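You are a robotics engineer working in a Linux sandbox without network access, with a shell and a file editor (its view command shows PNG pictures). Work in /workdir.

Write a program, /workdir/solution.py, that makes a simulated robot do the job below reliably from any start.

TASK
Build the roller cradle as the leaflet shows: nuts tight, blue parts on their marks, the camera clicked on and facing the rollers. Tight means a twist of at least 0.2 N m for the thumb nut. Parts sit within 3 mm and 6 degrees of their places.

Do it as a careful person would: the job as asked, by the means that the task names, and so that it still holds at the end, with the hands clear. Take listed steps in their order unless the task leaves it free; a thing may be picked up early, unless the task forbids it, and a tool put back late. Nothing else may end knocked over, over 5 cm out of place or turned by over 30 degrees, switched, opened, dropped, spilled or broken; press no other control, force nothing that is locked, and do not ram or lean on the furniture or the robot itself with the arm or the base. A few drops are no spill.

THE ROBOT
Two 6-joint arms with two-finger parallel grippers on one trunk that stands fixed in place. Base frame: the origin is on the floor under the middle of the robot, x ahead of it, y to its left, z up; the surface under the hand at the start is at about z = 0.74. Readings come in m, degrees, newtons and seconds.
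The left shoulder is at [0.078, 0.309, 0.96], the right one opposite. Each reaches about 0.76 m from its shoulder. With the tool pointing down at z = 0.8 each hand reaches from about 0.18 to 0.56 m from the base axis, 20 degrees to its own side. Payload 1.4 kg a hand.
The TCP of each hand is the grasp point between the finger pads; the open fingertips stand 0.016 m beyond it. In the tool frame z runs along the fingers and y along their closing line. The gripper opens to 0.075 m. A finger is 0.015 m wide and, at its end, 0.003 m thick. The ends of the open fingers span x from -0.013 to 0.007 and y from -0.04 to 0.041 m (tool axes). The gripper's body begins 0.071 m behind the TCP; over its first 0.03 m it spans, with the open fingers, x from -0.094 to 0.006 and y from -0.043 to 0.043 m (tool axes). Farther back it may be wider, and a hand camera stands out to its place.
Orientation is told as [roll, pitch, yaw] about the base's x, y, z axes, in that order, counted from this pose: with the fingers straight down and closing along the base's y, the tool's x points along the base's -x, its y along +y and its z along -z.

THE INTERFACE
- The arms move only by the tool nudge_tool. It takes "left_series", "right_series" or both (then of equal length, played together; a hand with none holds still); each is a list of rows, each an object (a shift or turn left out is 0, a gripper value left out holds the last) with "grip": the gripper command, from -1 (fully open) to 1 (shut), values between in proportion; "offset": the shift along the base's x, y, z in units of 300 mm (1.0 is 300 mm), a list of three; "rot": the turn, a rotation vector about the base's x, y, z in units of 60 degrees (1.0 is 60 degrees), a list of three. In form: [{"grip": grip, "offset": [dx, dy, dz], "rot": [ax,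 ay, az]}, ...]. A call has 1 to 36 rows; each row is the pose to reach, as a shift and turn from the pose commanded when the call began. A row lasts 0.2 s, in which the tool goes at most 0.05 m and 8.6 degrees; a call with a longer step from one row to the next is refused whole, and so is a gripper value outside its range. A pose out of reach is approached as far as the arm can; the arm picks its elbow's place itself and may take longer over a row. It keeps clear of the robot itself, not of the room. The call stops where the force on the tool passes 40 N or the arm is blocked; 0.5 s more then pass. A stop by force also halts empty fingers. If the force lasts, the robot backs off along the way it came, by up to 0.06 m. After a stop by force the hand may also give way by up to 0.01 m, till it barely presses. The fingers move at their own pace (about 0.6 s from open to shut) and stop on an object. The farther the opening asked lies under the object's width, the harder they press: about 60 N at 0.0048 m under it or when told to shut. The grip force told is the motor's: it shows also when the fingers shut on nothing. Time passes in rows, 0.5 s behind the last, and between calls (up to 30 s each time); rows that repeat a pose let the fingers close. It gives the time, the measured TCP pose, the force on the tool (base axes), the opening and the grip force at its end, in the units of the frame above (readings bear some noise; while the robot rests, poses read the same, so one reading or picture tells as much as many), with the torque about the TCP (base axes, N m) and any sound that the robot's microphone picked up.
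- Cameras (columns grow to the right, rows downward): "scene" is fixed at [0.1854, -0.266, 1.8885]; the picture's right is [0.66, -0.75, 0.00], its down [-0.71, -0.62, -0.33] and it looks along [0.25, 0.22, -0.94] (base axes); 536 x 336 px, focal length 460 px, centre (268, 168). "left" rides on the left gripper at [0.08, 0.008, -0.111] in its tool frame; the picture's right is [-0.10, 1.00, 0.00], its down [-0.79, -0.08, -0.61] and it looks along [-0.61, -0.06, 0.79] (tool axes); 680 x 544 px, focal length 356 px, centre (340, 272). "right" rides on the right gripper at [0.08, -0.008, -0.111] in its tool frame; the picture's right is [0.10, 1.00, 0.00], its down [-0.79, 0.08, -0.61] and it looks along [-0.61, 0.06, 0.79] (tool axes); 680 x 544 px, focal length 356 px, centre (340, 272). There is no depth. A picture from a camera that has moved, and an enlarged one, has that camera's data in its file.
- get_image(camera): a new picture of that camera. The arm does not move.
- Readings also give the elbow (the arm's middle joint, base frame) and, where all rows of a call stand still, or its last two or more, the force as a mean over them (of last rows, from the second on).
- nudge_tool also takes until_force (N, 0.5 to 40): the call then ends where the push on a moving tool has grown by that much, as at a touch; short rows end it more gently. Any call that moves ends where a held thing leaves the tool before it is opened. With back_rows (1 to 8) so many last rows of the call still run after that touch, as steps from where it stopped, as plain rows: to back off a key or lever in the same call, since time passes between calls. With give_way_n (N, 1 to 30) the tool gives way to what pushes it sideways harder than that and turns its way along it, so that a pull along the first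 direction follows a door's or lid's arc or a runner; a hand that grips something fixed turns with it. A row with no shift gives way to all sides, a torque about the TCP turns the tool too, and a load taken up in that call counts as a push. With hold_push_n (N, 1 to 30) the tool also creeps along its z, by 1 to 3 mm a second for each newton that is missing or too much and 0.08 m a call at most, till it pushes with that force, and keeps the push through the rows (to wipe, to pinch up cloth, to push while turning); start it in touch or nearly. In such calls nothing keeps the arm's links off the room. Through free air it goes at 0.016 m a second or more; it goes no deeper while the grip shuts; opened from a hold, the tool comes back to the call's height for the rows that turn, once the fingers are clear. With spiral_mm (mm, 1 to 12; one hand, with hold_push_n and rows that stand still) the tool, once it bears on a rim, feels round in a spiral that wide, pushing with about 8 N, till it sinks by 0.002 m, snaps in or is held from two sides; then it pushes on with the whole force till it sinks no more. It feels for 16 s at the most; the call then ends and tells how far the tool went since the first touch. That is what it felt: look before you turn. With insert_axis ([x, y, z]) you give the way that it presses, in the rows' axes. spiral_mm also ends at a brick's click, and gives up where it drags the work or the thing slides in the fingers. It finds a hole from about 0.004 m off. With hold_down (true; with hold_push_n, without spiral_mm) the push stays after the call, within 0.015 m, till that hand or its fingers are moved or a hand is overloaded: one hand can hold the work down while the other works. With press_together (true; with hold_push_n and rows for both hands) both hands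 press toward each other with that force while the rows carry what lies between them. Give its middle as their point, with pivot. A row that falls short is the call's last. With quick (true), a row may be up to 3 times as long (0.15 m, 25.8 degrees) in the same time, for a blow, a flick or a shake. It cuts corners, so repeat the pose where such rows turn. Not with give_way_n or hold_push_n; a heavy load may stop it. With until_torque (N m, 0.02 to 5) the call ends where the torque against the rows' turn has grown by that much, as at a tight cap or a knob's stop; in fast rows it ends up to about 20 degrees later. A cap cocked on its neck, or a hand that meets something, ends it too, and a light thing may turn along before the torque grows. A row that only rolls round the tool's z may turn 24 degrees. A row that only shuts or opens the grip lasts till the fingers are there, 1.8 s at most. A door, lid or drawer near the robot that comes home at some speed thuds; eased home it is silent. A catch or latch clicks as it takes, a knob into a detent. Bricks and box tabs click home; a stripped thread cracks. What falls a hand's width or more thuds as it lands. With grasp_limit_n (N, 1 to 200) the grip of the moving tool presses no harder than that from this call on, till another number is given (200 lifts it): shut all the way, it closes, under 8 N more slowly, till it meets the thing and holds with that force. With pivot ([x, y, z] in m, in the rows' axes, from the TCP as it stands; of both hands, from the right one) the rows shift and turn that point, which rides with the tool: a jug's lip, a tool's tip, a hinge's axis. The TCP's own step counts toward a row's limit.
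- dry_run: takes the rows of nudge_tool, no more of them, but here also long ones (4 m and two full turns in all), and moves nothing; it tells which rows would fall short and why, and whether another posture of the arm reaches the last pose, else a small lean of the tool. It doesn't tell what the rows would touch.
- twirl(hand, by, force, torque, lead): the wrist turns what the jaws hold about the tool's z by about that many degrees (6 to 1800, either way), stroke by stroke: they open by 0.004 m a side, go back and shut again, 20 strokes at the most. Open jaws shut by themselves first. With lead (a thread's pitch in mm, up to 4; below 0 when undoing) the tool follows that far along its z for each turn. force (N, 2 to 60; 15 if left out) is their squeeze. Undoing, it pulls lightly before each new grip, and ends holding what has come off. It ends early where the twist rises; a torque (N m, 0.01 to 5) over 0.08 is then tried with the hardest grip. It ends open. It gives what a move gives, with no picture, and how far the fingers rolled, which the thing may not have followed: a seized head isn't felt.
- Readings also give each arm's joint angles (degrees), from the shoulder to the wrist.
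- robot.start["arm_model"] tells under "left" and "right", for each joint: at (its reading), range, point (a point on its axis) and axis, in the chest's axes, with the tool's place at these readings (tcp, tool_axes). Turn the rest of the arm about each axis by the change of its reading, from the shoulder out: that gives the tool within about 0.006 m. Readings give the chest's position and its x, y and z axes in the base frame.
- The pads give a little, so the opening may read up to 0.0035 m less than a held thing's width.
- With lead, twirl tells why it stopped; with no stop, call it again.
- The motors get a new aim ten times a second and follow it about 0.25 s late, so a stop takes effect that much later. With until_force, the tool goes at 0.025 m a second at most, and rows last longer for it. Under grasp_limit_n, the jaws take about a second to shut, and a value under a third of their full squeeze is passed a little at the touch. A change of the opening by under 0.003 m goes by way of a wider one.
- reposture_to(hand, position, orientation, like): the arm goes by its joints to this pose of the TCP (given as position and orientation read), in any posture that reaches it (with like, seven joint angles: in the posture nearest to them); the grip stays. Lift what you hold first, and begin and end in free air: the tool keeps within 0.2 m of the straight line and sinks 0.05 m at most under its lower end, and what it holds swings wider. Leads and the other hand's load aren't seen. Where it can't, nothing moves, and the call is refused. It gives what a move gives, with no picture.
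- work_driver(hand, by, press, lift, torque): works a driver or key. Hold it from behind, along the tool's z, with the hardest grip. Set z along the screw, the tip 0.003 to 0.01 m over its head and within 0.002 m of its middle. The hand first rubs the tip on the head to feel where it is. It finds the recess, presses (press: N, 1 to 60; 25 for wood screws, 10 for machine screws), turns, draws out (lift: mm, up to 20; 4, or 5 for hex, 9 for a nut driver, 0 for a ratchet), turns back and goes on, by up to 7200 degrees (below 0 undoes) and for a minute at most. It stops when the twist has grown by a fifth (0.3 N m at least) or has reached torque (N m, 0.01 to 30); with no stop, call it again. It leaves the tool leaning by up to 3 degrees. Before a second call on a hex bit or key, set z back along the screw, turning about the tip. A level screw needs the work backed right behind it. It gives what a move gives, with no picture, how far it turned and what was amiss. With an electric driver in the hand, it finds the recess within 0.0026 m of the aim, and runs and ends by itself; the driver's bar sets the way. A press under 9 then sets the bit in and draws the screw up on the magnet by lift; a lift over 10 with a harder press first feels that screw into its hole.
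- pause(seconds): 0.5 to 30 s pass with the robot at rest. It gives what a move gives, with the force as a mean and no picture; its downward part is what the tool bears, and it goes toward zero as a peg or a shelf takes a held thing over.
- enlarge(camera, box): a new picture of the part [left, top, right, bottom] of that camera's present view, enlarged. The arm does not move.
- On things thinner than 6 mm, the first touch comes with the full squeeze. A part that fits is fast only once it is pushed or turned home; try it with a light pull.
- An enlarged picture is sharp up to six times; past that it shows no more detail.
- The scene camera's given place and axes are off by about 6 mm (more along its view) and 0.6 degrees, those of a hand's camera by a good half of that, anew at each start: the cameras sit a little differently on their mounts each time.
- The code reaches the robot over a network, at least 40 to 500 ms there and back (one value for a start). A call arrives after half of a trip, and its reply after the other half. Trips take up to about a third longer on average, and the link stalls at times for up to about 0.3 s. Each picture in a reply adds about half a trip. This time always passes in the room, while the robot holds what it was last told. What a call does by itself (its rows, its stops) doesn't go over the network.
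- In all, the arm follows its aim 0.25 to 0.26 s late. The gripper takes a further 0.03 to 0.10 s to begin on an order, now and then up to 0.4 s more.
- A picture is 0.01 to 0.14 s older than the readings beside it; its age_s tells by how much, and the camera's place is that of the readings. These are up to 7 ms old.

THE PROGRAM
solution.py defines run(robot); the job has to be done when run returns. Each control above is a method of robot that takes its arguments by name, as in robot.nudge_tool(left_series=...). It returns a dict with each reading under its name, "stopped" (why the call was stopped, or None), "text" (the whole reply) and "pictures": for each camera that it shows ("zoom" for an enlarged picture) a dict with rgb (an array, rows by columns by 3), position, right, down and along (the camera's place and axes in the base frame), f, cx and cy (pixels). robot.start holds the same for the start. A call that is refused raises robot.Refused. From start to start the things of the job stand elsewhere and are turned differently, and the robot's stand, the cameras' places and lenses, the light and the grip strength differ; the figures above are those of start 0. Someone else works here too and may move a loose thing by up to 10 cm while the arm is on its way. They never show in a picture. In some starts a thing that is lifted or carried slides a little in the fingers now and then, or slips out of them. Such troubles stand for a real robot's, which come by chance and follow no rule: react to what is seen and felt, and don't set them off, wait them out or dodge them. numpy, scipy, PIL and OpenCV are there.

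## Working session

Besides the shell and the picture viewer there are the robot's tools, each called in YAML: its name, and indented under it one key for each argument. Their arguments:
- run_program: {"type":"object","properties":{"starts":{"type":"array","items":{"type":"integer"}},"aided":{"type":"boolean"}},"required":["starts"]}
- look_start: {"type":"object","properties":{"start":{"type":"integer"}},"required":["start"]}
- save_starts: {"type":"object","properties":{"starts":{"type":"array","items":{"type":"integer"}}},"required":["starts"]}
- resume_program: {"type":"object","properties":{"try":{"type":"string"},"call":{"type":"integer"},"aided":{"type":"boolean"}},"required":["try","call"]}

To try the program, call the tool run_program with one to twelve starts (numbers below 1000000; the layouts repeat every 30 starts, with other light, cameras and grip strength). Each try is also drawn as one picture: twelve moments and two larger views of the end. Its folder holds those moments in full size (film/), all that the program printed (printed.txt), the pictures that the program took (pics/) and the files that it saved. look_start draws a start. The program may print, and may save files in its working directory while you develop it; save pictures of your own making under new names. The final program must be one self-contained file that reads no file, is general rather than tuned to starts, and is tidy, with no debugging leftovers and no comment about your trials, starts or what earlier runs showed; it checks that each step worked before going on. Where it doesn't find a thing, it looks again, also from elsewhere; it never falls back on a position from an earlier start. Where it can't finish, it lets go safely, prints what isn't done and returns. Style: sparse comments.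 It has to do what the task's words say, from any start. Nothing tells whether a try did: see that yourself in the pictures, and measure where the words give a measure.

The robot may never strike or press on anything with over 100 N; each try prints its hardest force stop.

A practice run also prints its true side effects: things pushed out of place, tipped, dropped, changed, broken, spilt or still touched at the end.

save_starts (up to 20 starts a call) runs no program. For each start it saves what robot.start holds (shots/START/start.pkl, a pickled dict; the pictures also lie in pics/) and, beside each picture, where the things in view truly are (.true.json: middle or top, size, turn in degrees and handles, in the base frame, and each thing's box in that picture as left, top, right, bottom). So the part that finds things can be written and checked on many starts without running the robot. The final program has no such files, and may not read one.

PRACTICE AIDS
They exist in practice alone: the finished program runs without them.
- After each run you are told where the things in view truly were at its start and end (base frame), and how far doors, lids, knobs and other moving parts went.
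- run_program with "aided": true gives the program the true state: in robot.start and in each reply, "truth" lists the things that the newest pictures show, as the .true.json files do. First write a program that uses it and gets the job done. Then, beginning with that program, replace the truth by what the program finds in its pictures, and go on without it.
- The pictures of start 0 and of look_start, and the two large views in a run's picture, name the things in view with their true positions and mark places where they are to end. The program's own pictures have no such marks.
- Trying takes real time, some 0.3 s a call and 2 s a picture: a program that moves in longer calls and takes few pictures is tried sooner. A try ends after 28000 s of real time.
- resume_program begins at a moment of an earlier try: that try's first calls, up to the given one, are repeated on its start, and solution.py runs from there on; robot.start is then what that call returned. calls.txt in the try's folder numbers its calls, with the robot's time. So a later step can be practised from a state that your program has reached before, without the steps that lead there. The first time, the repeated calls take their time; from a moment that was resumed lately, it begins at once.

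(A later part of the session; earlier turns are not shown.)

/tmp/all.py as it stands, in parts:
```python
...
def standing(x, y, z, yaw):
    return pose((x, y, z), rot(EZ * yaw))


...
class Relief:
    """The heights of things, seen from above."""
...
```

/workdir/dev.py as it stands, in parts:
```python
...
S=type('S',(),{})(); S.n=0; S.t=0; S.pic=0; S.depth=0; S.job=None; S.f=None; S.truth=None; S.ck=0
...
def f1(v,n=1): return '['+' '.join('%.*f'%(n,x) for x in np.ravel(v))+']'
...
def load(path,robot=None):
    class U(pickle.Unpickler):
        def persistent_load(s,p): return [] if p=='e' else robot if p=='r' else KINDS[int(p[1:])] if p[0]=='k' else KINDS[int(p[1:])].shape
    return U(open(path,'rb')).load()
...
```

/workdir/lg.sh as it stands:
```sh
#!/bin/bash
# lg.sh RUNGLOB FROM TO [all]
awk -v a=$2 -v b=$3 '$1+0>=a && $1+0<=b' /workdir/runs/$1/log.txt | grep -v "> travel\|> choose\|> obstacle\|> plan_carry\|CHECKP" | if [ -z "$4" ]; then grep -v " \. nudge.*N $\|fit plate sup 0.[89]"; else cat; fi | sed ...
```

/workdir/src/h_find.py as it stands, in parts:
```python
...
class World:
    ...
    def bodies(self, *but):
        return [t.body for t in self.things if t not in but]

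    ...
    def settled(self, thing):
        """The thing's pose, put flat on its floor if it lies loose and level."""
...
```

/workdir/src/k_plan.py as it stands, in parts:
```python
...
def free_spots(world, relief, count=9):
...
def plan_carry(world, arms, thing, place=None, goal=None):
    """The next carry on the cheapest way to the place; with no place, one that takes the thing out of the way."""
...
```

run_program:
  starts: [180,182,183,184,185,186,187,188,189,190,191,193]

```text
start 180: the program ran to its end; ended at 2398 s after 1237 calls; force stops 0; side effects: vc stop on the floor; picture: runs/030_start180/film.png
truly, at the start (base frame, m): cradle bracket middle [0.374, 0.243, 0.76], turned 165.0 degrees; cradle bracket middle [0.455, 0.122, 0.76], turned -167.0 degrees; cradle bracket middle [0.66, -0.14, 0.76], turned 124.0 degrees; cradle bracket middle [0.723, -0.384, 0.76], turned -15.0 degrees; cradle rail middle [0.376, -0.254, 0.75], turned -105.0 degrees; roller saddle middle [0.526, 0.314, 0.767], turned 177.0 degrees; roller middle [0.465, -0.401, 0.77], turned -94.0 degrees; roller middle [0.515, -0.404, 0.77], turned -94.0 degrees; roller saddle middle [0.359, 0.127, 0.767], turned -143.0 degrees; roller middle [0.565, -0.408, 0.77], turned -94.0 degrees; roller middle [0.615, -0.411, 0.77], turned -94.0 degrees; end stop middle [0.36, 0.009, 0.79], turned -26.0 degrees; camera post middle [0.545, -0.313, 0.788], turned 77.0 degrees; thumb nut middle [0.579, 0.386, 0.766], turned -156.0 degrees; thumb nut middle [0.564, 0.053, 0.778], turned 176.0 degrees; thumb nut middle [0.674, 0.088, 0.766], turned 94.0 degrees
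truly, at the end (base frame, m): cradle bracket middle [0.581, -0.005, 0.772], turned -90.0 degrees; cradle bracket middle [0.372, 0.015, 0.743], turned -59.0 degrees; cradle bracket middle [0.66, -0.14, 0.76], turned 124.0 degrees; cradle bracket middle [0.723, -0.384, 0.76], turned -15.0 degrees; cradle rail middle [0.376, -0.254, 0.75], turned -105.0 degrees; roller saddle middle [0.526, 0.314, 0.767], turned 177.0 degrees; roller middle [0.465, -0.401, 0.77], turned -94.0 degrees; roller middle [0.515, -0.404, 0.77], turned -94.0 degrees; roller saddle middle [0.359, 0.127, 0.767], turned -143.0 degrees; roller middle [0.565, -0.408, 0.77], turned -94.0 degrees; roller middle [0.615, -0.411, 0.77], turned -94.0 degrees; end stop middle [0.439, 0.16, 0.012], turned 29.0 degrees; camera post middle [0.545, -0.313, 0.788], turned 77.0 degrees; thumb nut middle [0.579, 0.386, 0.766], turned -156.0 degrees; thumb nut middle [0.564, 0.053, 0.778], turned 176.0 degrees; thumb nut middle [0.674, 0.088, 0.766], turned 94.0 degrees
Not in place: bracket, bracket, bracket, thumb nut, thumb nut, thumb nut, thumb nut, rail, saddle, saddle, roller, roller, roller, roller, end stop, camera post, camera.
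['99 DROP bracket', '462 a place is out of reach', '558 DROP bracket', '640 no grasp reaches the bracket', '717 no grasp reaches the bracket', '782 no grasp reaches the bracket', '851 no grasp reaches the bracket', '928 no grasp reaches the bracket', '1005 no grasp reaches the bracket', '1084 no grasp reaches the bracket', '1161 no grasp reaches the bracket', '1235 no grasp reaches the bracket'] calls 1237 pics 429 t 2398 real 2599 cpu 352 MB 367

start 182: the program ran to its end; ended at 2409 s after 1625 calls; force stops 0; side effects: vc bracket3 is still touched; picture: runs/030_start182/film.png
truly, at the start (base frame, m): cradle bracket middle [0.336, 0.209, 0.76], turned -147.0 degrees; cradle bracket middle [0.442, 0.274, 0.76], turned 176.0 degrees; cradle bracket middle [0.479, -0.505, 0.76], turned -57.0 degrees; cradle bracket middle [0.627, 0.008, 0.76], turned -23.0 degrees; cradle rail middle [0.398, -0.097, 0.75], turned -85.0 degrees; roller saddle middle [0.353, 0.288, 0.767], turned 78.0 degrees; roller middle [0.402, -0.318, 0.77], turned -95.0 degrees; roller middle [0.452, -0.323, 0.77], turned -95.0 degrees; roller saddle middle [0.585, 0.099, 0.767], turned 92.0 degrees; roller middle [0.502, -0.327, 0.77], turned -95.0 degrees; roller middle [0.552, -0.332, 0.77], turned -95.0 degrees; end stop middle [0.49, 0.406, 0.79], turned -88.0 degrees; camera post middle [0.625, -0.301, 0.788], turned -130.0 degrees; thumb nut middle [0.476, 0.16, 0.766], turned 1.0 degrees; thumb nut middle [0.365, 0.39, 0.766], turned 34.0 degrees; thumb nut middle [0.674, 0.343, 0.766], turned 88.0 degrees
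truly, at the end (base frame, m): cradle bracket middle [0.53, 0.045, 0.772], turned -90.0 degrees; cradle bracket middle [0.469, 0.045, 0.772], turned 89.0 degrees; cradle bracket middle [0.53, -0.145, 0.772], turned -90.0 degrees; cradle bracket middle [0.465, -0.146, 0.789], turned -90.0 degrees; cradle rail middle [0.398, -0.097, 0.75], turned -85.0 degrees; roller saddle middle [0.353, 0.288, 0.767], turned 78.0 degrees; roller middle [0.452, -0.323, 0.77], turned -95.0 degrees; roller saddle middle [0.585, 0.099, 0.767], turned 92.0 degrees; roller middle [0.502, -0.327, 0.77], turned -95.0 degrees; roller middle [0.552, -0.332, 0.77], turned -95.0 degrees; end stop middle [0.49, 0.406, 0.79], turned -88.0 degrees; camera post middle [0.625, -0.301, 0.788], turned -130.0 degrees; thumb nut middle [0.476, 0.16, 0.766], turned 1.0 degrees; thumb nut middle [0.365, 0.39, 0.766], turned 34.0 degrees; thumb nut middle [0.674, 0.343, 0.766], turned 88.0 degrees; thumb nut middle [0.555, 0.435, 0.766], turned -32.0 degrees
f len(S.troubles)>S.limit: raise Enough()
                                ^^^^^^^^^^^^^^
dev.Enough
['69 DROP bracket', '153 DROP bracket', '356 the bracket does not go in', '467 the bracket does not go in', '574 the bracket does not go in', '677 the bracket does not go in', '779 the bracket does not go in', '882 no grasp reaches the bracket', '983 the bracket does not go in', '1098 the bracket does not go in', '1203 the bracket does not go in', '1319 the bracket does not go in', '1418 the bracket does not go in', '1522 the bracket does not go in', '1625 the bracket does not go in'] calls 1625 pics 382 t 2408 real 2906 cpu 293 MB 414

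start 183: the program ran to its end; ended at 2129 s after 1168 calls; force stops 0; side effects: none; picture: runs/030_start183/film.png
truly, at the start (base frame, m): cradle bracket middle [0.626, 0.342, 0.76], turned -94.0 degrees; cradle bracket middle [0.51, 0.139, 0.76], turned 32.0 degrees; cradle bracket middle [0.359, -0.411, 0.76], turned 163.0 degrees; cradle bracket middle [0.561, -0.388, 0.76], turned 115.0 degrees; cradle rail middle [0.307, 0.156, 0.75], turned 88.0 degrees; roller saddle middle [0.255, 0.073, 0.767], turned 166.0 degrees; roller middle [0.512, -0.49, 0.77], turned -86.0 degrees; roller middle [0.562, -0.487, 0.77], turned -86.0 degrees; roller saddle middle [0.54, 0.06, 0.767], turned -60.0 degrees; roller middle [0.612, -0.483, 0.77], turned -86.0 degrees; roller middle [0.662, -0.48, 0.77], turned -86.0 degrees; end stop middle [0.309, -0.126, 0.79], turned 29.0 degrees; camera post middle [0.37, -0.281, 0.788], turned -105.0 degrees; thumb nut middle [0.45, 0.357, 0.766], turned -140.0 degrees; thumb nut middle [0.591, 0.199, 0.766], turned 174.0 degrees; thumb nut middle [0.516, 0.286, 0.778], turned -61.0 degrees
truly, at the end (base frame, m): cradle bracket middle [0.481, -0.005, 0.772], turned -90.0 degrees; cradle bracket middle [0.419, -0.005, 0.772], turned 91.0 degrees; cradle bracket middle [0.48, -0.195, 0.772], turned -90.0 degrees; cradle bracket middle [0.419, -0.195, 0.772], turned 90.0 degrees; cradle rail middle [0.45, -0.101, 0.762], turned 90.0 degrees; roller saddle middle [0.45, -0.141, 0.78], turned 90.0 degrees; roller middle [0.472, -0.058, 0.802], turned -91.0 degrees; roller middle [0.427, -0.059, 0.802], turned -91.0 degrees; roller saddle middle [0.449, -0.059, 0.78], turned -91.0 degrees; roller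 middle [0.472, -0.142, 0.802], turned -90.0 degrees; roller middle [0.426, -0.141, 0.802], turned -90.0 degrees; end stop middle [0.45, 0.038, 0.803], turned -90.0 degrees; camera post middle [0.45, -0.238, 0.801], turned -90.0 degrees; thumb nut middle [0.414, -0.208, 0.783], turned -148.0 degrees; thumb nut middle [0.486, -0.208, 0.783], turned 5.0 degrees; thumb nut middle [0.414, 0.008, 0.783], turned -162.0 degrees
The cradle is built.
['89 the bracket is not where it was'] calls 1168 pics 244 t 2128 real 2319 cpu 94 MB 348

start 184: the program ran to its end; ended at 2066 s after 1153 calls; force stops 0; side effects: none; picture: runs/030_start184/film.png
truly, at the start (base frame, m): cradle bracket middle [0.269, 0.396, 0.76], turned 140.0 degrees; cradle bracket middle [0.337, 0.131, 0.76], turned -113.0 degrees; cradle bracket middle [0.474, -0.335, 0.76], turned -96.0 degrees; cradle bracket middle [0.384, -0.269, 0.76], turned 77.0 degrees; cradle rail middle [0.27, -0.101, 0.75], turned 89.0 degrees; roller saddle middle [0.343, 0.362, 0.767], turned 0.0 degrees; roller middle [0.41, -0.496, 0.77], turned -71.0 degrees; roller middle [0.458, -0.48, 0.77], turned -71.0 degrees; roller saddle middle [0.442, 0.4, 0.767], turned 159.0 degrees; roller middle [0.505, -0.464, 0.77], turned -71.0 degrees; roller middle [0.553, -0.448, 0.77], turned -71.0 degrees; end stop middle [0.331, 0.213, 0.79], turned 162.0 degrees; camera post middle [0.351, -0.367, 0.788], turned -144.0 degrees; thumb nut middle [0.585, 0.326, 0.766], turned -96.0 degrees; thumb nut middle [0.519, 0.18, 0.766], turned -52.0 degrees; thumb nut middle [0.33, 0.022, 0.766], turned 165.0 degrees
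truly, at the end (base frame, m): cradle bracket middle [0.419, 0.045, 0.772], turned 90.0 degrees; cradle bracket middle [0.481, 0.045, 0.772], turned -90.0 degrees; cradle bracket middle [0.481, -0.145, 0.772], turned -90.0 degrees; cradle bracket middle [0.419, -0.145, 0.772], turned 90.0 degrees; cradle rail middle [0.45, -0.049, 0.762], turned 90.0 degrees; roller saddle middle [0.45, -0.091, 0.78], turned 90.0 degrees; roller middle [0.472, -0.007, 0.802], turned -90.0 degrees; roller middle [0.426, -0.008, 0.802], turned -91.0 degrees; roller saddle middle [0.449, -0.007, 0.78], turned 90.0 degrees; roller middle [0.473, -0.091, 0.802], turned -91.0 degrees; roller middle [0.427, -0.091, 0.802], turned -89.0 degrees; end stop middle [0.45, 0.088, 0.803], turned -90.0 degrees; camera post middle [0.45, -0.189, 0.801], turned -89.0 degrees; thumb nut middle [0.414, 0.058, 0.783], turned -127.0 degrees; thumb nut middle [0.414, -0.158, 0.783], turned 176.0 degrees; thumb nut middle [0.486, -0.158, 0.783], turned -162.0 degrees
The cradle is built.
['727 DROP saddle'] calls 1153 pics 249 t 2066 real 2384 cpu 141 MB 535

start 185: the program ran to its end; ended at 1676 s after 1037 calls; force stops 0; side effects: none; picture: runs/030_start185/film.png
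truly, at the start (base frame, m): cradle bracket middle [0.573, 0.245, 0.76], turned -80.0 degrees; cradle bracket middle [0.522, 0.515, 0.76], turned -29.0 degrees; cradle bracket middle [0.47, -0.218, 0.76], turned -26.0 degrees; cradle bracket middle [0.29, -0.253, 0.76], turned 159.0 degrees; cradle rail middle [0.236, 0.073, 0.75], turned 61.0 degrees; roller saddle middle [0.414, 0.487, 0.767], turned -103.0 degrees; roller middle [0.44, -0.334, 0.77], turned -76.0 degrees; roller middle [0.489, -0.322, 0.77], turned -76.0 degrees; roller saddle middle [0.377, 0.206, 0.767], turned -177.0 degrees; roller middle [0.537, -0.31, 0.77], turned -76.0 degrees; roller middle [0.586, -0.298, 0.77], turned -76.0 degrees; end stop middle [0.226, 0.248, 0.79], turned -173.0 degrees; camera post middle [0.347, -0.417, 0.788], turned 179.0 degrees; thumb nut middle [0.455, 0.276, 0.766], turned 41.0 degrees; thumb nut middle [0.418, 0.356, 0.778], turned -170.0 degrees; thumb nut middle [0.57, 0.404, 0.766], turned -51.0 degrees
truly, at the end (base frame, m): cradle bracket middle [0.431, -0.095, 0.772], turned -90.0 degrees; cradle bracket middle [0.43, 0.095, 0.772], turned -90.0 degrees; cradle bracket middle [0.369, -0.095, 0.772], turned 90.0 degrees; cradle bracket middle [0.369, 0.095, 0.772], turned 90.0 degrees; cradle rail middle [0.4, 0.001, 0.762], turned -90.0 degrees; roller saddle middle [0.4, 0.042, 0.78], turned -90.0 degrees; roller middle [0.378, -0.042, 0.802], turned -90.0 degrees; roller middle [0.423, -0.042, 0.802], turned -90.0 degrees; roller saddle middle [0.4, -0.042, 0.78], turned -90.0 degrees; roller middle [0.377, 0.042, 0.802], turned -90.0 degrees; roller middle [0.423, 0.042, 0.802], turned -90.0 degrees; end stop middle [0.4, 0.138, 0.803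], turned -90.0 degrees; camera post middle [0.4, -0.138, 0.801], turned -90.0 degrees; thumb nut middle [0.436, -0.108, 0.783], turned -45.0 degrees; thumb nut middle [0.436, 0.108, 0.783], turned 112.0 degrees; thumb nut middle [0.364, -0.108, 0.783], turned -138.0 degrees
The cradle is built.
['329 the thumb nut has slipped', '331 stopped in row 1 (left hand): the held t', '674 the rail needs another grasp', '685 no free way for the hand'] calls 1037 pics 213 t 1676 real 2013 cpu 104 MB 357

start 186: the program ran to its end; ended at 1803 s after 1014 calls; force stops 0; side effects: none; picture: runs/030_start186/film.png
truly, at the start (base frame, m): cradle bracket middle [0.668, 0.35, 0.76], turned 9.0 degrees; cradle bracket middle [0.334, 0.169, 0.76], turned -32.0 degrees; cradle bracket middle [0.406, -0.289, 0.76], turned 22.0 degrees; cradle bracket middle [0.278, -0.259, 0.76], turned -178.0 degrees; cradle rail middle [0.266, -0.049, 0.75], turned 87.0 degrees; roller saddle middle [0.304, 0.405, 0.767], turned -40.0 degrees; roller middle [0.41, -0.469, 0.77], turned -72.0 degrees; roller middle [0.458, -0.454, 0.77], turned -72.0 degrees; roller saddle middle [0.495, 0.402, 0.767], turned 125.0 degrees; roller middle [0.506, -0.439, 0.77], turned -72.0 degrees; roller middle [0.553, -0.424, 0.77], turned -72.0 degrees; end stop middle [0.331, 0.297, 0.79], turned -2.0 degrees; camera post middle [0.266, -0.514, 0.788], turned -51.0 degrees; thumb nut middle [0.512, 0.167, 0.766], turned 127.0 degrees; thumb nut middle [0.39, 0.324, 0.766], turned -34.0 degrees; thumb nut middle [0.282, 0.258, 0.766], turned 114.0 degrees
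truly, at the end (base frame, m): cradle bracket middle [0.481, -0.145, 0.772], turned -90.0 degrees; cradle bracket middle [0.481, 0.045, 0.772], turned -90.0 degrees; cradle bracket middle [0.419, -0.145, 0.772], turned 90.0 degrees; cradle bracket middle [0.419, 0.045, 0.772], turned 90.0 degrees; cradle rail middle [0.45, -0.049, 0.762], turned 90.0 degrees; roller saddle middle [0.45, -0.091, 0.78], turned -89.0 degrees; roller middle [0.426, -0.007, 0.802], turned -90.0 degrees; roller middle [0.473, -0.091, 0.802], turned -89.0 degrees; roller saddle middle [0.449, -0.008, 0.78], turned 90.0 degrees; roller middle [0.427, -0.092, 0.802], turned -90.0 degrees; roller middle [0.472, -0.009, 0.802], turned -90.0 degrees; end stop middle [0.449, 0.088, 0.803], turned -90.0 degrees; camera post middle [0.45, -0.189, 0.801], turned 90.0 degrees; thumb nut middle [0.486, 0.058, 0.783], turned 90.0 degrees; thumb nut middle [0.414, -0.158, 0.783], turned -21.0 degrees; thumb nut middle [0.486, -0.158, 0.783], turned 59.0 degrees
The cradle is built.
[] calls 1014 pics 204 t 1803 real 2208 cpu 299 MB 348

start 187: the program ran to its end; ended at 1185 s after 756 calls; force stops 0; side effects: none; picture: runs/030_start187/film.png
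truly, at the start (base frame, m): cradle bracket middle [0.594, 0.477, 0.76], turned -87.0 degrees; cradle bracket middle [0.298, 0.145, 0.76], turned -43.0 degrees; cradle bracket middle [0.247, -0.293, 0.76], turned -178.0 degrees; cradle bracket middle [0.587, -0.301, 0.76], turned 23.0 degrees; cradle rail middle [0.335, -0.075, 0.75], turned -104.0 degrees; roller saddle middle [0.49, 0.477, 0.767], turned 99.0 degrees; roller middle [0.357, -0.459, 0.77], turned -56.0 degrees; roller middle [0.398, -0.431, 0.77], turned -56.0 degrees; roller saddle middle [0.303, 0.237, 0.767], turned -93.0 degrees; roller middle [0.439, -0.403, 0.77], turned -56.0 degrees; roller middle [0.48, -0.374, 0.77], turned -56.0 degrees; end stop middle [0.357, 0.359, 0.79], turned 145.0 degrees; camera post middle [0.592, -0.071, 0.788], turned 150.0 degrees; thumb nut middle [0.575, 0.167, 0.766], turned -111.0 degrees; thumb nut middle [0.607, 0.417, 0.766], turned -170.0 degrees; thumb nut middle [0.477, 0.24, 0.766], turned -173.0 degrees
truly, at the end (base frame, m): cradle bracket middle [0.369, -0.273, 0.76], turned 179.0 degrees; cradle bracket middle [0.481, 0.095, 0.772], turned -90.0 degrees; cradle bracket middle [0.481, -0.095, 0.772], turned -89.0 degrees; cradle bracket middle [0.419, 0.095, 0.772], turned 90.0 degrees; cradle rail middle [0.335, -0.075, 0.75], turned -104.0 degrees; roller saddle middle [0.49, 0.477, 0.767], turned 99.0 degrees; roller middle [0.357, -0.459, 0.77], turned -56.0 degrees; roller middle [0.398, -0.431, 0.77], turned -56.0 degrees; roller saddle middle [0.303, 0.237, 0.767], turned -93.0 degrees; roller middle [0.439, -0.403, 0.77], turned -56.0 degrees; roller middle [0.48, -0.374, 0.77], turned -56.0 degrees; end stop middle [0.357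, 0.359, 0.79], turned 145.0 degrees; camera post middle [0.592, -0.071, 0.788], turned 150.0 degrees; thumb nut middle [0.575, 0.167, 0.766], turned -111.0 degrees; thumb nut middle [0.607, 0.417, 0.766], turned -170.0 degrees; thumb nut middle [0.477, 0.24, 0.766], turned -173.0 degrees
Not in place: bracket, thumb nut, thumb nut, thumb nut, thumb nut, rail, saddle, saddle, roller, roller, roller, roller, end stop, camera post, camera.
['60 DROP bracket', '106 the bracket is not where it was', '246 DROP bracket', '253 no grasp reaches the bracket', '256 no grasp reaches the bracket', '258 no grasp reaches the bracket', '260 no grasp reaches the bracket', '410 the bracket does not go in', '533 the bracket does not go in', '620 the bracket does not go in', '745 the bracket does not go in'] calls 756 pics 175 t 1184 real 1579 cpu 164 MB 329

start 188: the program ran to its end; ended at 1854 s after 1057 calls; force stops 0; side effects: none; picture: runs/030_start188/film.png
truly, at the start (base frame, m): cradle bracket middle [0.323, 0.228, 0.76], turned 165.0 degrees; cradle bracket middle [0.635, 0.02, 0.76], turned -114.0 degrees; cradle bracket middle [0.678, -0.53, 0.76], turned -167.0 degrees; cradle bracket middle [0.349, -0.432, 0.76], turned 111.0 degrees; cradle rail middle [0.39, -0.014, 0.75], turned 96.0 degrees; roller saddle middle [0.324, -0.036, 0.767], turned -10.0 degrees; roller middle [0.423, -0.368, 0.77], turned -113.0 degrees; roller middle [0.469, -0.387, 0.77], turned -113.0 degrees; roller saddle middle [0.543, 0.37, 0.767], turned -119.0 degrees; roller middle [0.515, -0.407, 0.77], turned -113.0 degrees; roller middle [0.561, -0.426, 0.77], turned -113.0 degrees; end stop middle [0.574, 0.304, 0.79], turned -59.0 degrees; camera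 post middle [0.369, -0.266, 0.788], turned 78.0 degrees; thumb nut middle [0.492, 0.27, 0.778], turned 139.0 degrees; thumb nut middle [0.647, 0.225, 0.766], turned 155.0 degrees; thumb nut middle [0.513, -0.075, 0.778], turned -101.0 degrees
truly, at the end (base frame, m): cradle bracket middle [0.469, 0.045, 0.772], turned 90.0 degrees; cradle bracket middle [0.531, 0.045, 0.772], turned -90.0 degrees; cradle bracket middle [0.53, -0.146, 0.772], turned -90.0 degrees; cradle bracket middle [0.47, -0.145, 0.772], turned 90.0 degrees; cradle rail middle [0.5, -0.05, 0.762], turned 90.0 degrees; roller saddle middle [0.5, -0.092, 0.78], turned -90.0 degrees; roller middle [0.523, -0.092, 0.802], turned -90.0 degrees; roller middle [0.476, -0.008, 0.802], turned -90.0 degrees; roller saddle middle [0.499, -0.007, 0.78], turned -90.0 degrees; roller middle [0.523, -0.007, 0.802], turned -90.0 degrees; roller middle [0.477, -0.091, 0.802], turned -90.0 degrees; end stop middle [0.5, 0.087, 0.803], turned -90.0 degrees; camera post middle [0.5, -0.188, 0.801], turned 91.0 degrees; thumb nut middle [0.464, 0.058, 0.783], turned 105.0 degrees; thumb nut middle [0.464, -0.158, 0.783], turned 12.0 degrees; thumb nut middle [0.536, -0.158, 0.783], turned -116.0 degrees
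The cradle is built.
[] calls 1057 pics 207 t 1854 real 2079 cpu 76 MB 348

start 189: the program ran to its end; ended at 1872 s after 1078 calls; force stops 0; side effects: none; picture: runs/030_start189/film.png
truly, at the start (base frame, m): cradle bracket middle [0.518, 0.108, 0.76], turned 178.0 degrees; cradle bracket middle [0.242, 0.069, 0.76], turned 148.0 degrees; cradle bracket middle [0.565, -0.399, 0.76], turned 149.0 degrees; cradle bracket middle [0.269, -0.269, 0.76], turned -118.0 degrees; cradle rail middle [0.501, -0.112, 0.75], turned -80.0 degrees; roller saddle middle [0.417, 0.417, 0.767], turned -108.0 degrees; roller middle [0.24, -0.38, 0.77], turned -91.0 degrees; roller middle [0.29, -0.381, 0.77], turned -91.0 degrees; roller saddle middle [0.609, 0.267, 0.767], turned 152.0 degrees; roller middle [0.34, -0.382, 0.77], turned -91.0 degrees; roller middle [0.39, -0.384, 0.77], turned -91.0 degrees; end stop middle [0.216, 0.222, 0.79], turned -85.0 degrees; camera post middle [0.202, -0.033, 0.788], turned 9.0 degrees; thumb nut middle [0.266, 0.004, 0.766], turned 106.0 degrees; thumb nut middle [0.404, 0.032, 0.778], turned -3.0 degrees; thumb nut middle [0.262, 0.133, 0.766], turned 70.0 degrees
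truly, at the end (base frame, m): cradle bracket middle [0.431, -0.005, 0.772], turned -90.0 degrees; cradle bracket middle [0.369, -0.006, 0.772], turned 90.0 degrees; cradle bracket middle [0.431, -0.195, 0.772], turned -90.0 degrees; cradle bracket middle [0.369, -0.196, 0.772], turned 89.0 degrees; cradle rail middle [0.4, -0.1, 0.762], turned 90.0 degrees; roller saddle middle [0.4, -0.059, 0.78], turned -90.0 degrees; roller middle [0.378, -0.141, 0.802], turned -91.0 degrees; roller middle [0.377, -0.058, 0.802], turned -90.0 degrees; roller saddle middle [0.4, -0.141, 0.78], turned 90.0 degrees; roller middle [0.423, -0.142, 0.802], turned -90.0 degrees; roller middle [0.422, -0.06, 0.802], turned -90.0 degrees; end stop middle [0.4, 0.039, 0.803], turned -90.0 degrees; camera post middle [0.4, -0.237, 0.801], turned -91.0 degrees; thumb nut middle [0.364, -0.208, 0.783], turned -61.0 degrees; thumb nut middle [0.364, 0.008, 0.783], turned 107.0 degrees; thumb nut middle [0.436, -0.208, 0.783], turned 38.0 degrees
The cradle is built.
['540 DROP thumb nut', '858 the roller needs another grasp', '966 out of reach', '972 out of reach'] calls 1078 pics 221 t 1872 real 2230 cpu 147 MB 551

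start 190: the program ran to its end; ended at 3237 s after 1798 calls; force stops 0; side effects: vc roller1 is still touched; picture: runs/030_start190/film.png
truly, at the start (base frame, m): cradle bracket middle [0.559, 0.202, 0.76], turned -118.0 degrees; cradle bracket middle [0.432, 0.171, 0.76], turned -98.0 degrees; cradle bracket middle [0.532, -0.285, 0.76], turned 14.0 degrees; cradle bracket middle [0.376, -0.257, 0.76], turned 85.0 degrees; cradle rail middle [0.333, -0.031, 0.75], turned 90.0 degrees; roller saddle middle [0.594, -0.017, 0.767], turned 121.0 degrees; roller middle [0.382, -0.385, 0.77], turned -87.0 degrees; roller middle [0.432, -0.383, 0.77], turned -87.0 degrees; roller saddle middle [0.318, 0.345, 0.767], turned -76.0 degrees; roller middle [0.482, -0.38, 0.77], turned -87.0 degrees; roller middle [0.532, -0.378, 0.77], turned -87.0 degrees; end stop middle [0.374, 0.258, 0.79], turned 28.0 degrees; camera post middle [0.694, -0.355, 0.788], turned -48.0 degrees; thumb nut middle [0.639, 0.366, 0.766], turned -76.0 degrees; thumb nut middle [0.429, 0.422, 0.766], turned 10.0 degrees; thumb nut middle [0.345, 0.19, 0.766], turned -98.0 degrees
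truly, at the end (base frame, m): cradle bracket middle [0.469, 0.045, 0.772], turned 90.0 degrees; cradle bracket middle [0.531, 0.045, 0.772], turned -90.0 degrees; cradle bracket middle [0.47, -0.145, 0.772], turned 90.0 degrees; cradle bracket middle [0.53, -0.145, 0.772], turned -90.0 degrees; cradle rail middle [0.5, -0.051, 0.762], turned 90.0 degrees; roller saddle middle [0.5, -0.092, 0.78], turned 90.0 degrees; roller middle [0.523, -0.008, 0.802], turned -90.0 degrees; roller saddle middle [0.5, -0.008, 0.78], turned -90.0 degrees; roller middle [0.477, -0.008, 0.802], turned -90.0 degrees; roller middle [0.524, -0.092, 0.802], turned -91.0 degrees; end stop middle [0.374, 0.258, 0.79], turned 28.0 degrees; camera post middle [0.694, -0.355, 0.788], turned -48.0 degrees; thumb nut middle [0.464, -0.158, 0.783], turned -90.0 degrees; thumb nut middle [0.464, 0.058, 0.783], turned -42.0 degrees; thumb nut middle [0.536, -0.158, 0.783], turned -171.0 degrees; thumb nut middle [0.536, 0.058, 0.783], turned -86.0 degrees
Not in place: roller, end stop, camera post, camera.
['876 DROP roller', '1035 no loose roller is found', '1108 no loose roller is found', '1181 no loose roller is found', '1252 no loose roller is found', '1323 no loose roller is found', '1394 no loose roller is found', '1471 no loose roller is found', '1536 no loose roller is found', '1603 no loose roller is found', '1670 no loose roller is found', '1733 no loose roller is found', '1796 no loose roller is found'] calls 1798 pics 523 t 3237 real 3314 cpu 165 MB 303

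start 191: the program ran to its end; ended at 2440 s after 1258 calls; force stops 0; side effects: none; picture: runs/030_start191/film.png
truly, at the start (base frame, m): cradle bracket middle [0.603, 0.26, 0.76], turned -81.0 degrees; cradle bracket middle [0.401, 0.25, 0.76], turned -174.0 degrees; cradle bracket middle [0.507, -0.433, 0.76], turned -82.0 degrees; cradle bracket middle [0.655, -0.361, 0.76], turned 71.0 degrees; cradle rail middle [0.398, -0.036, 0.75], turned -113.0 degrees; roller saddle middle [0.334, 0.315, 0.767], turned -3.0 degrees; roller middle [0.394, -0.275, 0.77], turned -117.0 degrees; roller middle [0.438, -0.298, 0.77], turned -117.0 degrees; roller saddle middle [0.684, 0.331, 0.767], turned -159.0 degrees; roller middle [0.482, -0.321, 0.77], turned -117.0 degrees; roller middle [0.527, -0.344, 0.77], turned -117.0 degrees; end stop middle [0.384, 0.491, 0.79], turned 17.0 degrees; camera post middle [0.653, -0.285, 0.788], turned 58.0 degrees; thumb nut middle [0.547, 0.392, 0.778], turned 73.0 degrees; thumb nut middle [0.401, 0.403, 0.766], turned 51.0 degrees; thumb nut middle [0.559, -0.088, 0.778], turned -54.0 degrees
truly, at the end (base frame, m): cradle bracket middle [0.581, 0.095, 0.772], turned -90.0 degrees; cradle bracket middle [0.519, 0.095, 0.772], turned 90.0 degrees; cradle bracket middle [0.58, -0.095, 0.772], turned -90.0 degrees; cradle bracket middle [0.519, -0.095, 0.772], turned 90.0 degrees; cradle rail middle [0.55, 0.0, 0.762], turned -90.0 degrees; roller saddle middle [0.55, -0.041, 0.78], turned -90.0 degrees; roller middle [0.528, 0.042, 0.802], turned -90.0 degrees; roller middle [0.573, 0.041, 0.802], turned -90.0 degrees; roller saddle middle [0.55, 0.042, 0.78], turned 90.0 degrees; roller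 middle [0.573, -0.041, 0.802], turned -90.0 degrees; roller middle [0.527, -0.041, 0.802], turned -90.0 degrees; end stop middle [0.55, 0.138, 0.803], turned -90.0 degrees; camera post middle [0.55, -0.139, 0.801], turned 90.0 degrees; thumb nut middle [0.514, 0.108, 0.783], turned 120.0 degrees; thumb nut middle [0.586, 0.108, 0.783], turned -5.0 degrees; thumb nut middle [0.586, -0.108, 0.783], turned -103.0 degrees
The cradle is built.
['171 the bracket is not where it was', '221 DROP thumb nut', '709 DROP thumb nut'] calls 1258 pics 248 t 2440 real 2643 cpu 173 MB 561

start 193: the program ran to its end; ended at 1756 s after 1073 calls; force stops 0; side effects: none; picture: runs/030_start193/film.png
truly, at the start (base frame, m): cradle bracket middle [0.473, 0.105, 0.76], turned -90.0 degrees; cradle bracket middle [0.295, 0.243, 0.76], turned -49.0 degrees; cradle bracket middle [0.566, -0.291, 0.76], turned -171.0 degrees; cradle bracket middle [0.259, -0.262, 0.76], turned 39.0 degrees; cradle rail middle [0.341, -0.161, 0.75], turned 84.0 degrees; roller saddle middle [0.219, 0.147, 0.767], turned -6.0 degrees; roller middle [0.484, -0.46, 0.77], turned -114.0 degrees; roller middle [0.529, -0.481, 0.77], turned -114.0 degrees; roller saddle middle [0.454, 0.338, 0.767], turned 110.0 degrees; roller middle [0.575, -0.501, 0.77], turned -114.0 degrees; roller middle [0.621, -0.521, 0.77], turned -114.0 degrees; end stop middle [0.538, 0.102, 0.79], turned 110.0 degrees; camera post middle [0.413, -0.433, 0.788], turned -151.0 degrees; thumb nut middle [0.627, 0.096, 0.766], turned -128.0 degrees; thumb nut middle [0.283, 0.149, 0.766], turned 115.0 degrees; thumb nut middle [0.404, 0.094, 0.766], turned -15.0 degrees
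truly, at the end (base frame, m): cradle bracket middle [0.481, -0.055, 0.772], turned -90.0 degrees; cradle bracket middle [0.481, -0.245, 0.772], turned -90.0 degrees; cradle bracket middle [0.419, -0.246, 0.772], turned 89.0 degrees; cradle bracket middle [0.419, -0.056, 0.772], turned 89.0 degrees; cradle rail middle [0.45, -0.15, 0.762], turned 90.0 degrees; roller saddle middle [0.449, -0.108, 0.78], turned -90.0 degrees; roller middle [0.473, -0.108, 0.802], turned -90.0 degrees; roller middle [0.426, -0.108, 0.802], turned -90.0 degrees; roller saddle middle [0.45, -0.193, 0.78], turned 90.0 degrees; roller middle [0.473, -0.192, 0.802], turned -90.0 degrees; roller middle [0.426, -0.193, 0.802], turned -90.0 degrees; end stop middle [0.45, -0.012, 0.803], turned -90.0 degrees; camera post middle [0.449, -0.288, 0.801], turned -90.0 degrees; thumb nut middle [0.414, -0.042, 0.783], turned -99.0 degrees; thumb nut middle [0.486, -0.258, 0.783], turned -81.0 degrees; thumb nut middle [0.414, -0.258, 0.783], turned -19.0 degrees
The cradle is built.
['704 DROP saddle', '761 DROP saddle'] calls 1073 pics 214 t 1756 real 2147 cpu 178 MB 360
```

```bash
cd /workdir; W=150 ./lg.sh 030_start180 90 660 | grep "> pick\|TROUBLE\|heard\|INJECT\|> set_down\|> seat\|BUILT" | head -70
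```

```text
 98 170.1 > set_down left
 99 173.6 INJECT bracket [360 -21 905]
 100 174.6 . nudge l 1 [372.9 1.8 934.0] F [-1 1 -1] Tz 0.03 gap 15.9 0N heard: thud
 101 175.6 . nudge l 1 [372.6 1.5 934.8] F [0 1 -2] Tz 0.00 gap 0.0 46N heard: thud
 102 176.3 TROUBLE injected
 180 330.1 > pick <bracket [414 54 758]> <carry right 0.8 w50 o66 lean 15 to [576 -195 752]>
 194 348.8 > seat right <at bracket [95 30]>
 462 613.0 TROUBLE a place is out of reach
 463 615.0 > set_down right
 548 789.7 > pick <bracket [378 -1 759]> <carry right 0.8 w50 o66 lean 15 to [576 -195 752]>
 557 803.2 > seat right <at bracket [95 30]>
 558 805.2 INJECT bracket [404 -1 855]
 559 806.2 . nudge r 1 [404.4 -16.8 884.3] F [-3 -2 -0] Tz 0.02 gap 61.0 0N heard: thud
 561 808.1 TROUBLE injected
 640 971.1 TROUBLE no grasp reaches the bracket
```

View /workdir/runs/030_start180/film.png

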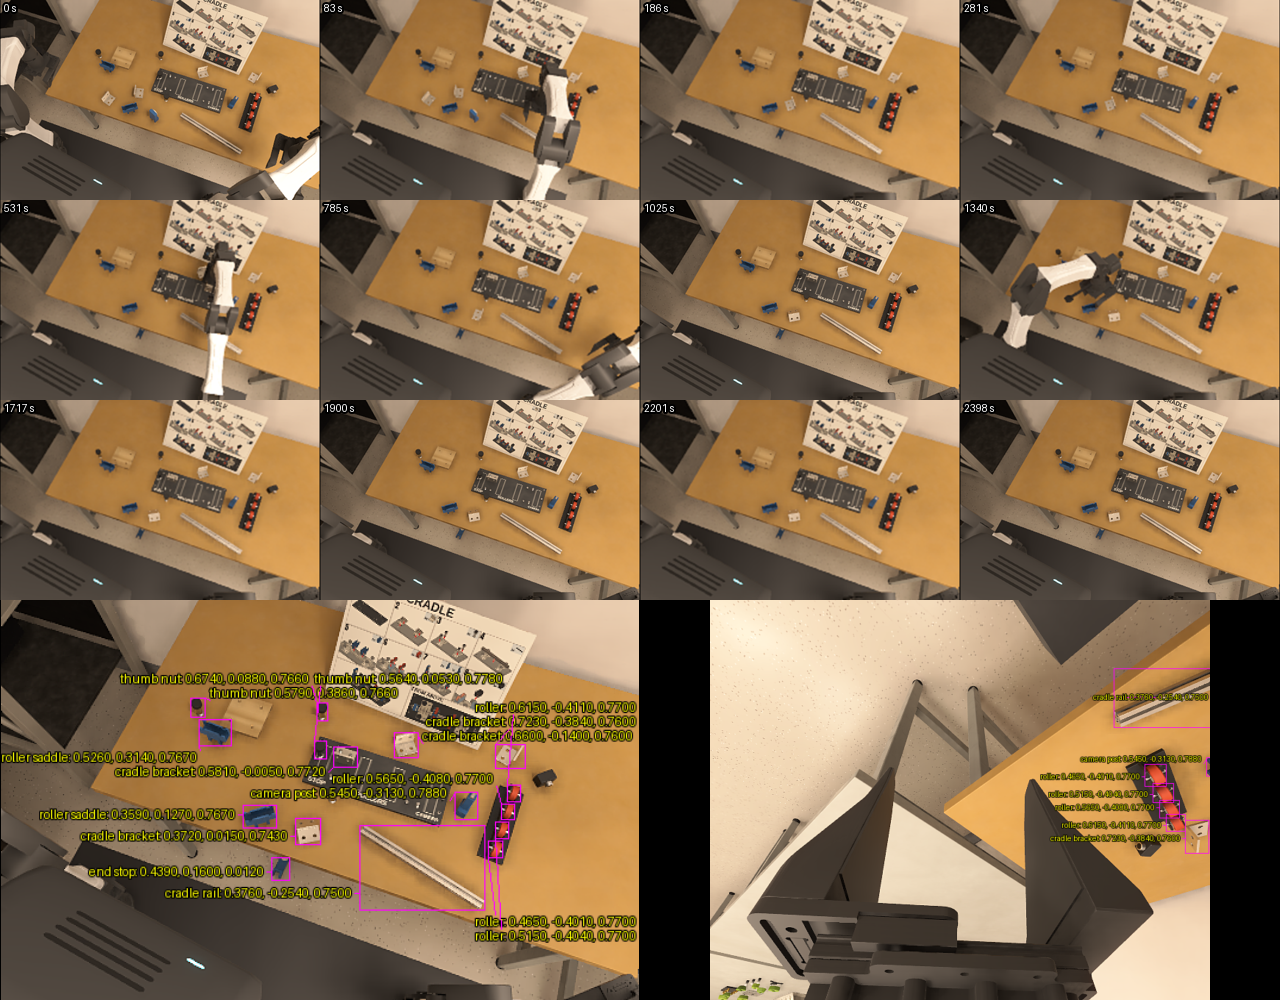

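```bash
cd /workdir; cat t20.py | head -20; cat > t38.py <<'E'
from t20 import *
import lib
lib.print=lambda *a:0
S.f=open('/dev/null','w')
rng=np.random.default_rng(1)
cks=sorted(glob.glob('/workdir/runs/028_start172/ck*.pkl'))
done=set()
for c in cks:
    job=load(c); w=job.world
    un=next(filter(None, ([p for p in step if not p.thing] for step in job.steps)), [])
    if not un or un[0].kind in done: continue
    place=un[0]; kind=place.kind; done.add(kind)
    if len(sys.argv)>1 and kind.name not in sys.argv[1:]: continue
    th=[t for t in w.all(kind) if not t.built][0]
    spots=free_spots(w,Relief(w.bodies(th)))
    for ri,rest in enumerate(kind.rests):
        out=[]
        for k in range(4):
            th.T=standing(*spots[k],rng.uniform(0,6.28))@rest; chain=''
            for n in range(6):
                goal=place.goal(job.plate); c=plan_carry(w,job.arms,th,place,goal)
                if c is None: chain+='X'; break
                if c.end is goal: chain+='G(%.0f)'%c.cost; break
                th.T=c.end; th.T=w.settled(th)
                chain+='%d(%.0f)'%(np.argmax([((th.T@kind.twins)[:,2,:3]@r[2,:3]).max() for r in kind.rests]),c.cost)
            out.append(chain)
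        print(kind.name,ri,f1(rest[2,:3],2),out,flush=True)
E
cd /tmp/w; time python3 /workdir/t38.py
```

```text
from dev import *
class R: Refused=KeyError
def ck(run,n):
    fs=sorted(glob.glob('/workdir/runs/%s/ck*.pkl'%run)); f=[x for x in fs if int(x[-8:-4])<=n][-1]; print(f); return load(f,R)[0]
if __name__=='__main__':
    job=ck('024_start147',932); w=job.world
    t=w.all(RAIL)[0]; p=job.steps[2][0]; rel=Relief(w.bodies(t))
    print(show(t),job.plate.T[:3,3],heading(job.plate.T[:,0])/DEG)
    print(source_stance(job.arms,t,rel).costs.min(1), target_stance(job.arms,p,p.goal(job.plate),rel).costs.min(1))
    for o in w.things:
        if o is not t:
            r=Relief(w.bodies(t,o)); print(show(o),'%.2f'%o.score,source_stance(job.arms,t,r).costs.min(1), target_stance(job.arms,p,p.goal(job.plate),r).costs.min(1))Traceback (most recent call last):
  File "/workdir/t38.py", line 9, in <module>
    job=load(c); w=job.world
                   ^^^^^^^^^
AttributeError: 'tuple' object has no attribute 'world'

real	0m0.945s
user	0m0.797s
sys	0m0.084s
```

```bash
cd /workdir; sed -i 's/job=load(c);/job=load(c)[0];/' t38.py; cd /tmp/w; time timeout 570 python3 /workdir/t38.py
```

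```text
bracket 0 [0.00 0.00 1.00] ['0(0)G(0)', 'G(0)', '0(0)G(0)', '0(0)G(0)']
bracket 1 [0.00 1.00 0.00] ['X', 'X', 'X', 'X']
bracket 2 [1.00 0.00 0.00] ['2(0)0(4)G(0)', '2(4)G(4)', 'G(5)', '2(0)G(4)']
bracket 3 [-1.00 0.00 0.00] ['0(3)G(0)', '0(3)G(1)', '0(3)G(1)', '0(3)G(1)']
bracket 4 [0.00 -0.71 -0.71] ['X', 'X', 'X', 'X']
thumb nut 0 [0.00 0.00 1.00] ['G(0)', 'G(0)', '0(0)G(0)', 'G(0)']
thumb nut 1 [0.22 0.97 0.09] ['0(5)G(0)', '0(5)G(0)', '0(3)G(0)', '0(4)G(0)']
thumb nut 2 [0.00 0.00 -1.00] ['1(6)0(3)G(0)', '1(6)0(3)G(0)', '1(6)0(3)G(0)', '1(6)0(3)G(0)']
rail 0 [0.00 0.00 1.00] ['G(1)', 'G(2)', 'G(2)', 'G(1)']
rail 1 [1.00 0.00 0.00] ['G(6)', 'G(7)', 'G(6)', 'G(6)']
saddle 0 [0.00 0.00 1.00] ['G(1)', 'G(1)', 'G(1)', 'G(1)']
saddle 1 [0.00 0.85 0.53] ['G(3)', 'G(3)', 'G(3)', 'G(4)']
saddle 2 [-1.00 0.00 0.00] ['2(2)G(12)', '2(2)G(12)', 'G(12)', '0(8)G(1)']
real	9m30.010s
user	9m26.777s
sys	0m1.152s
```

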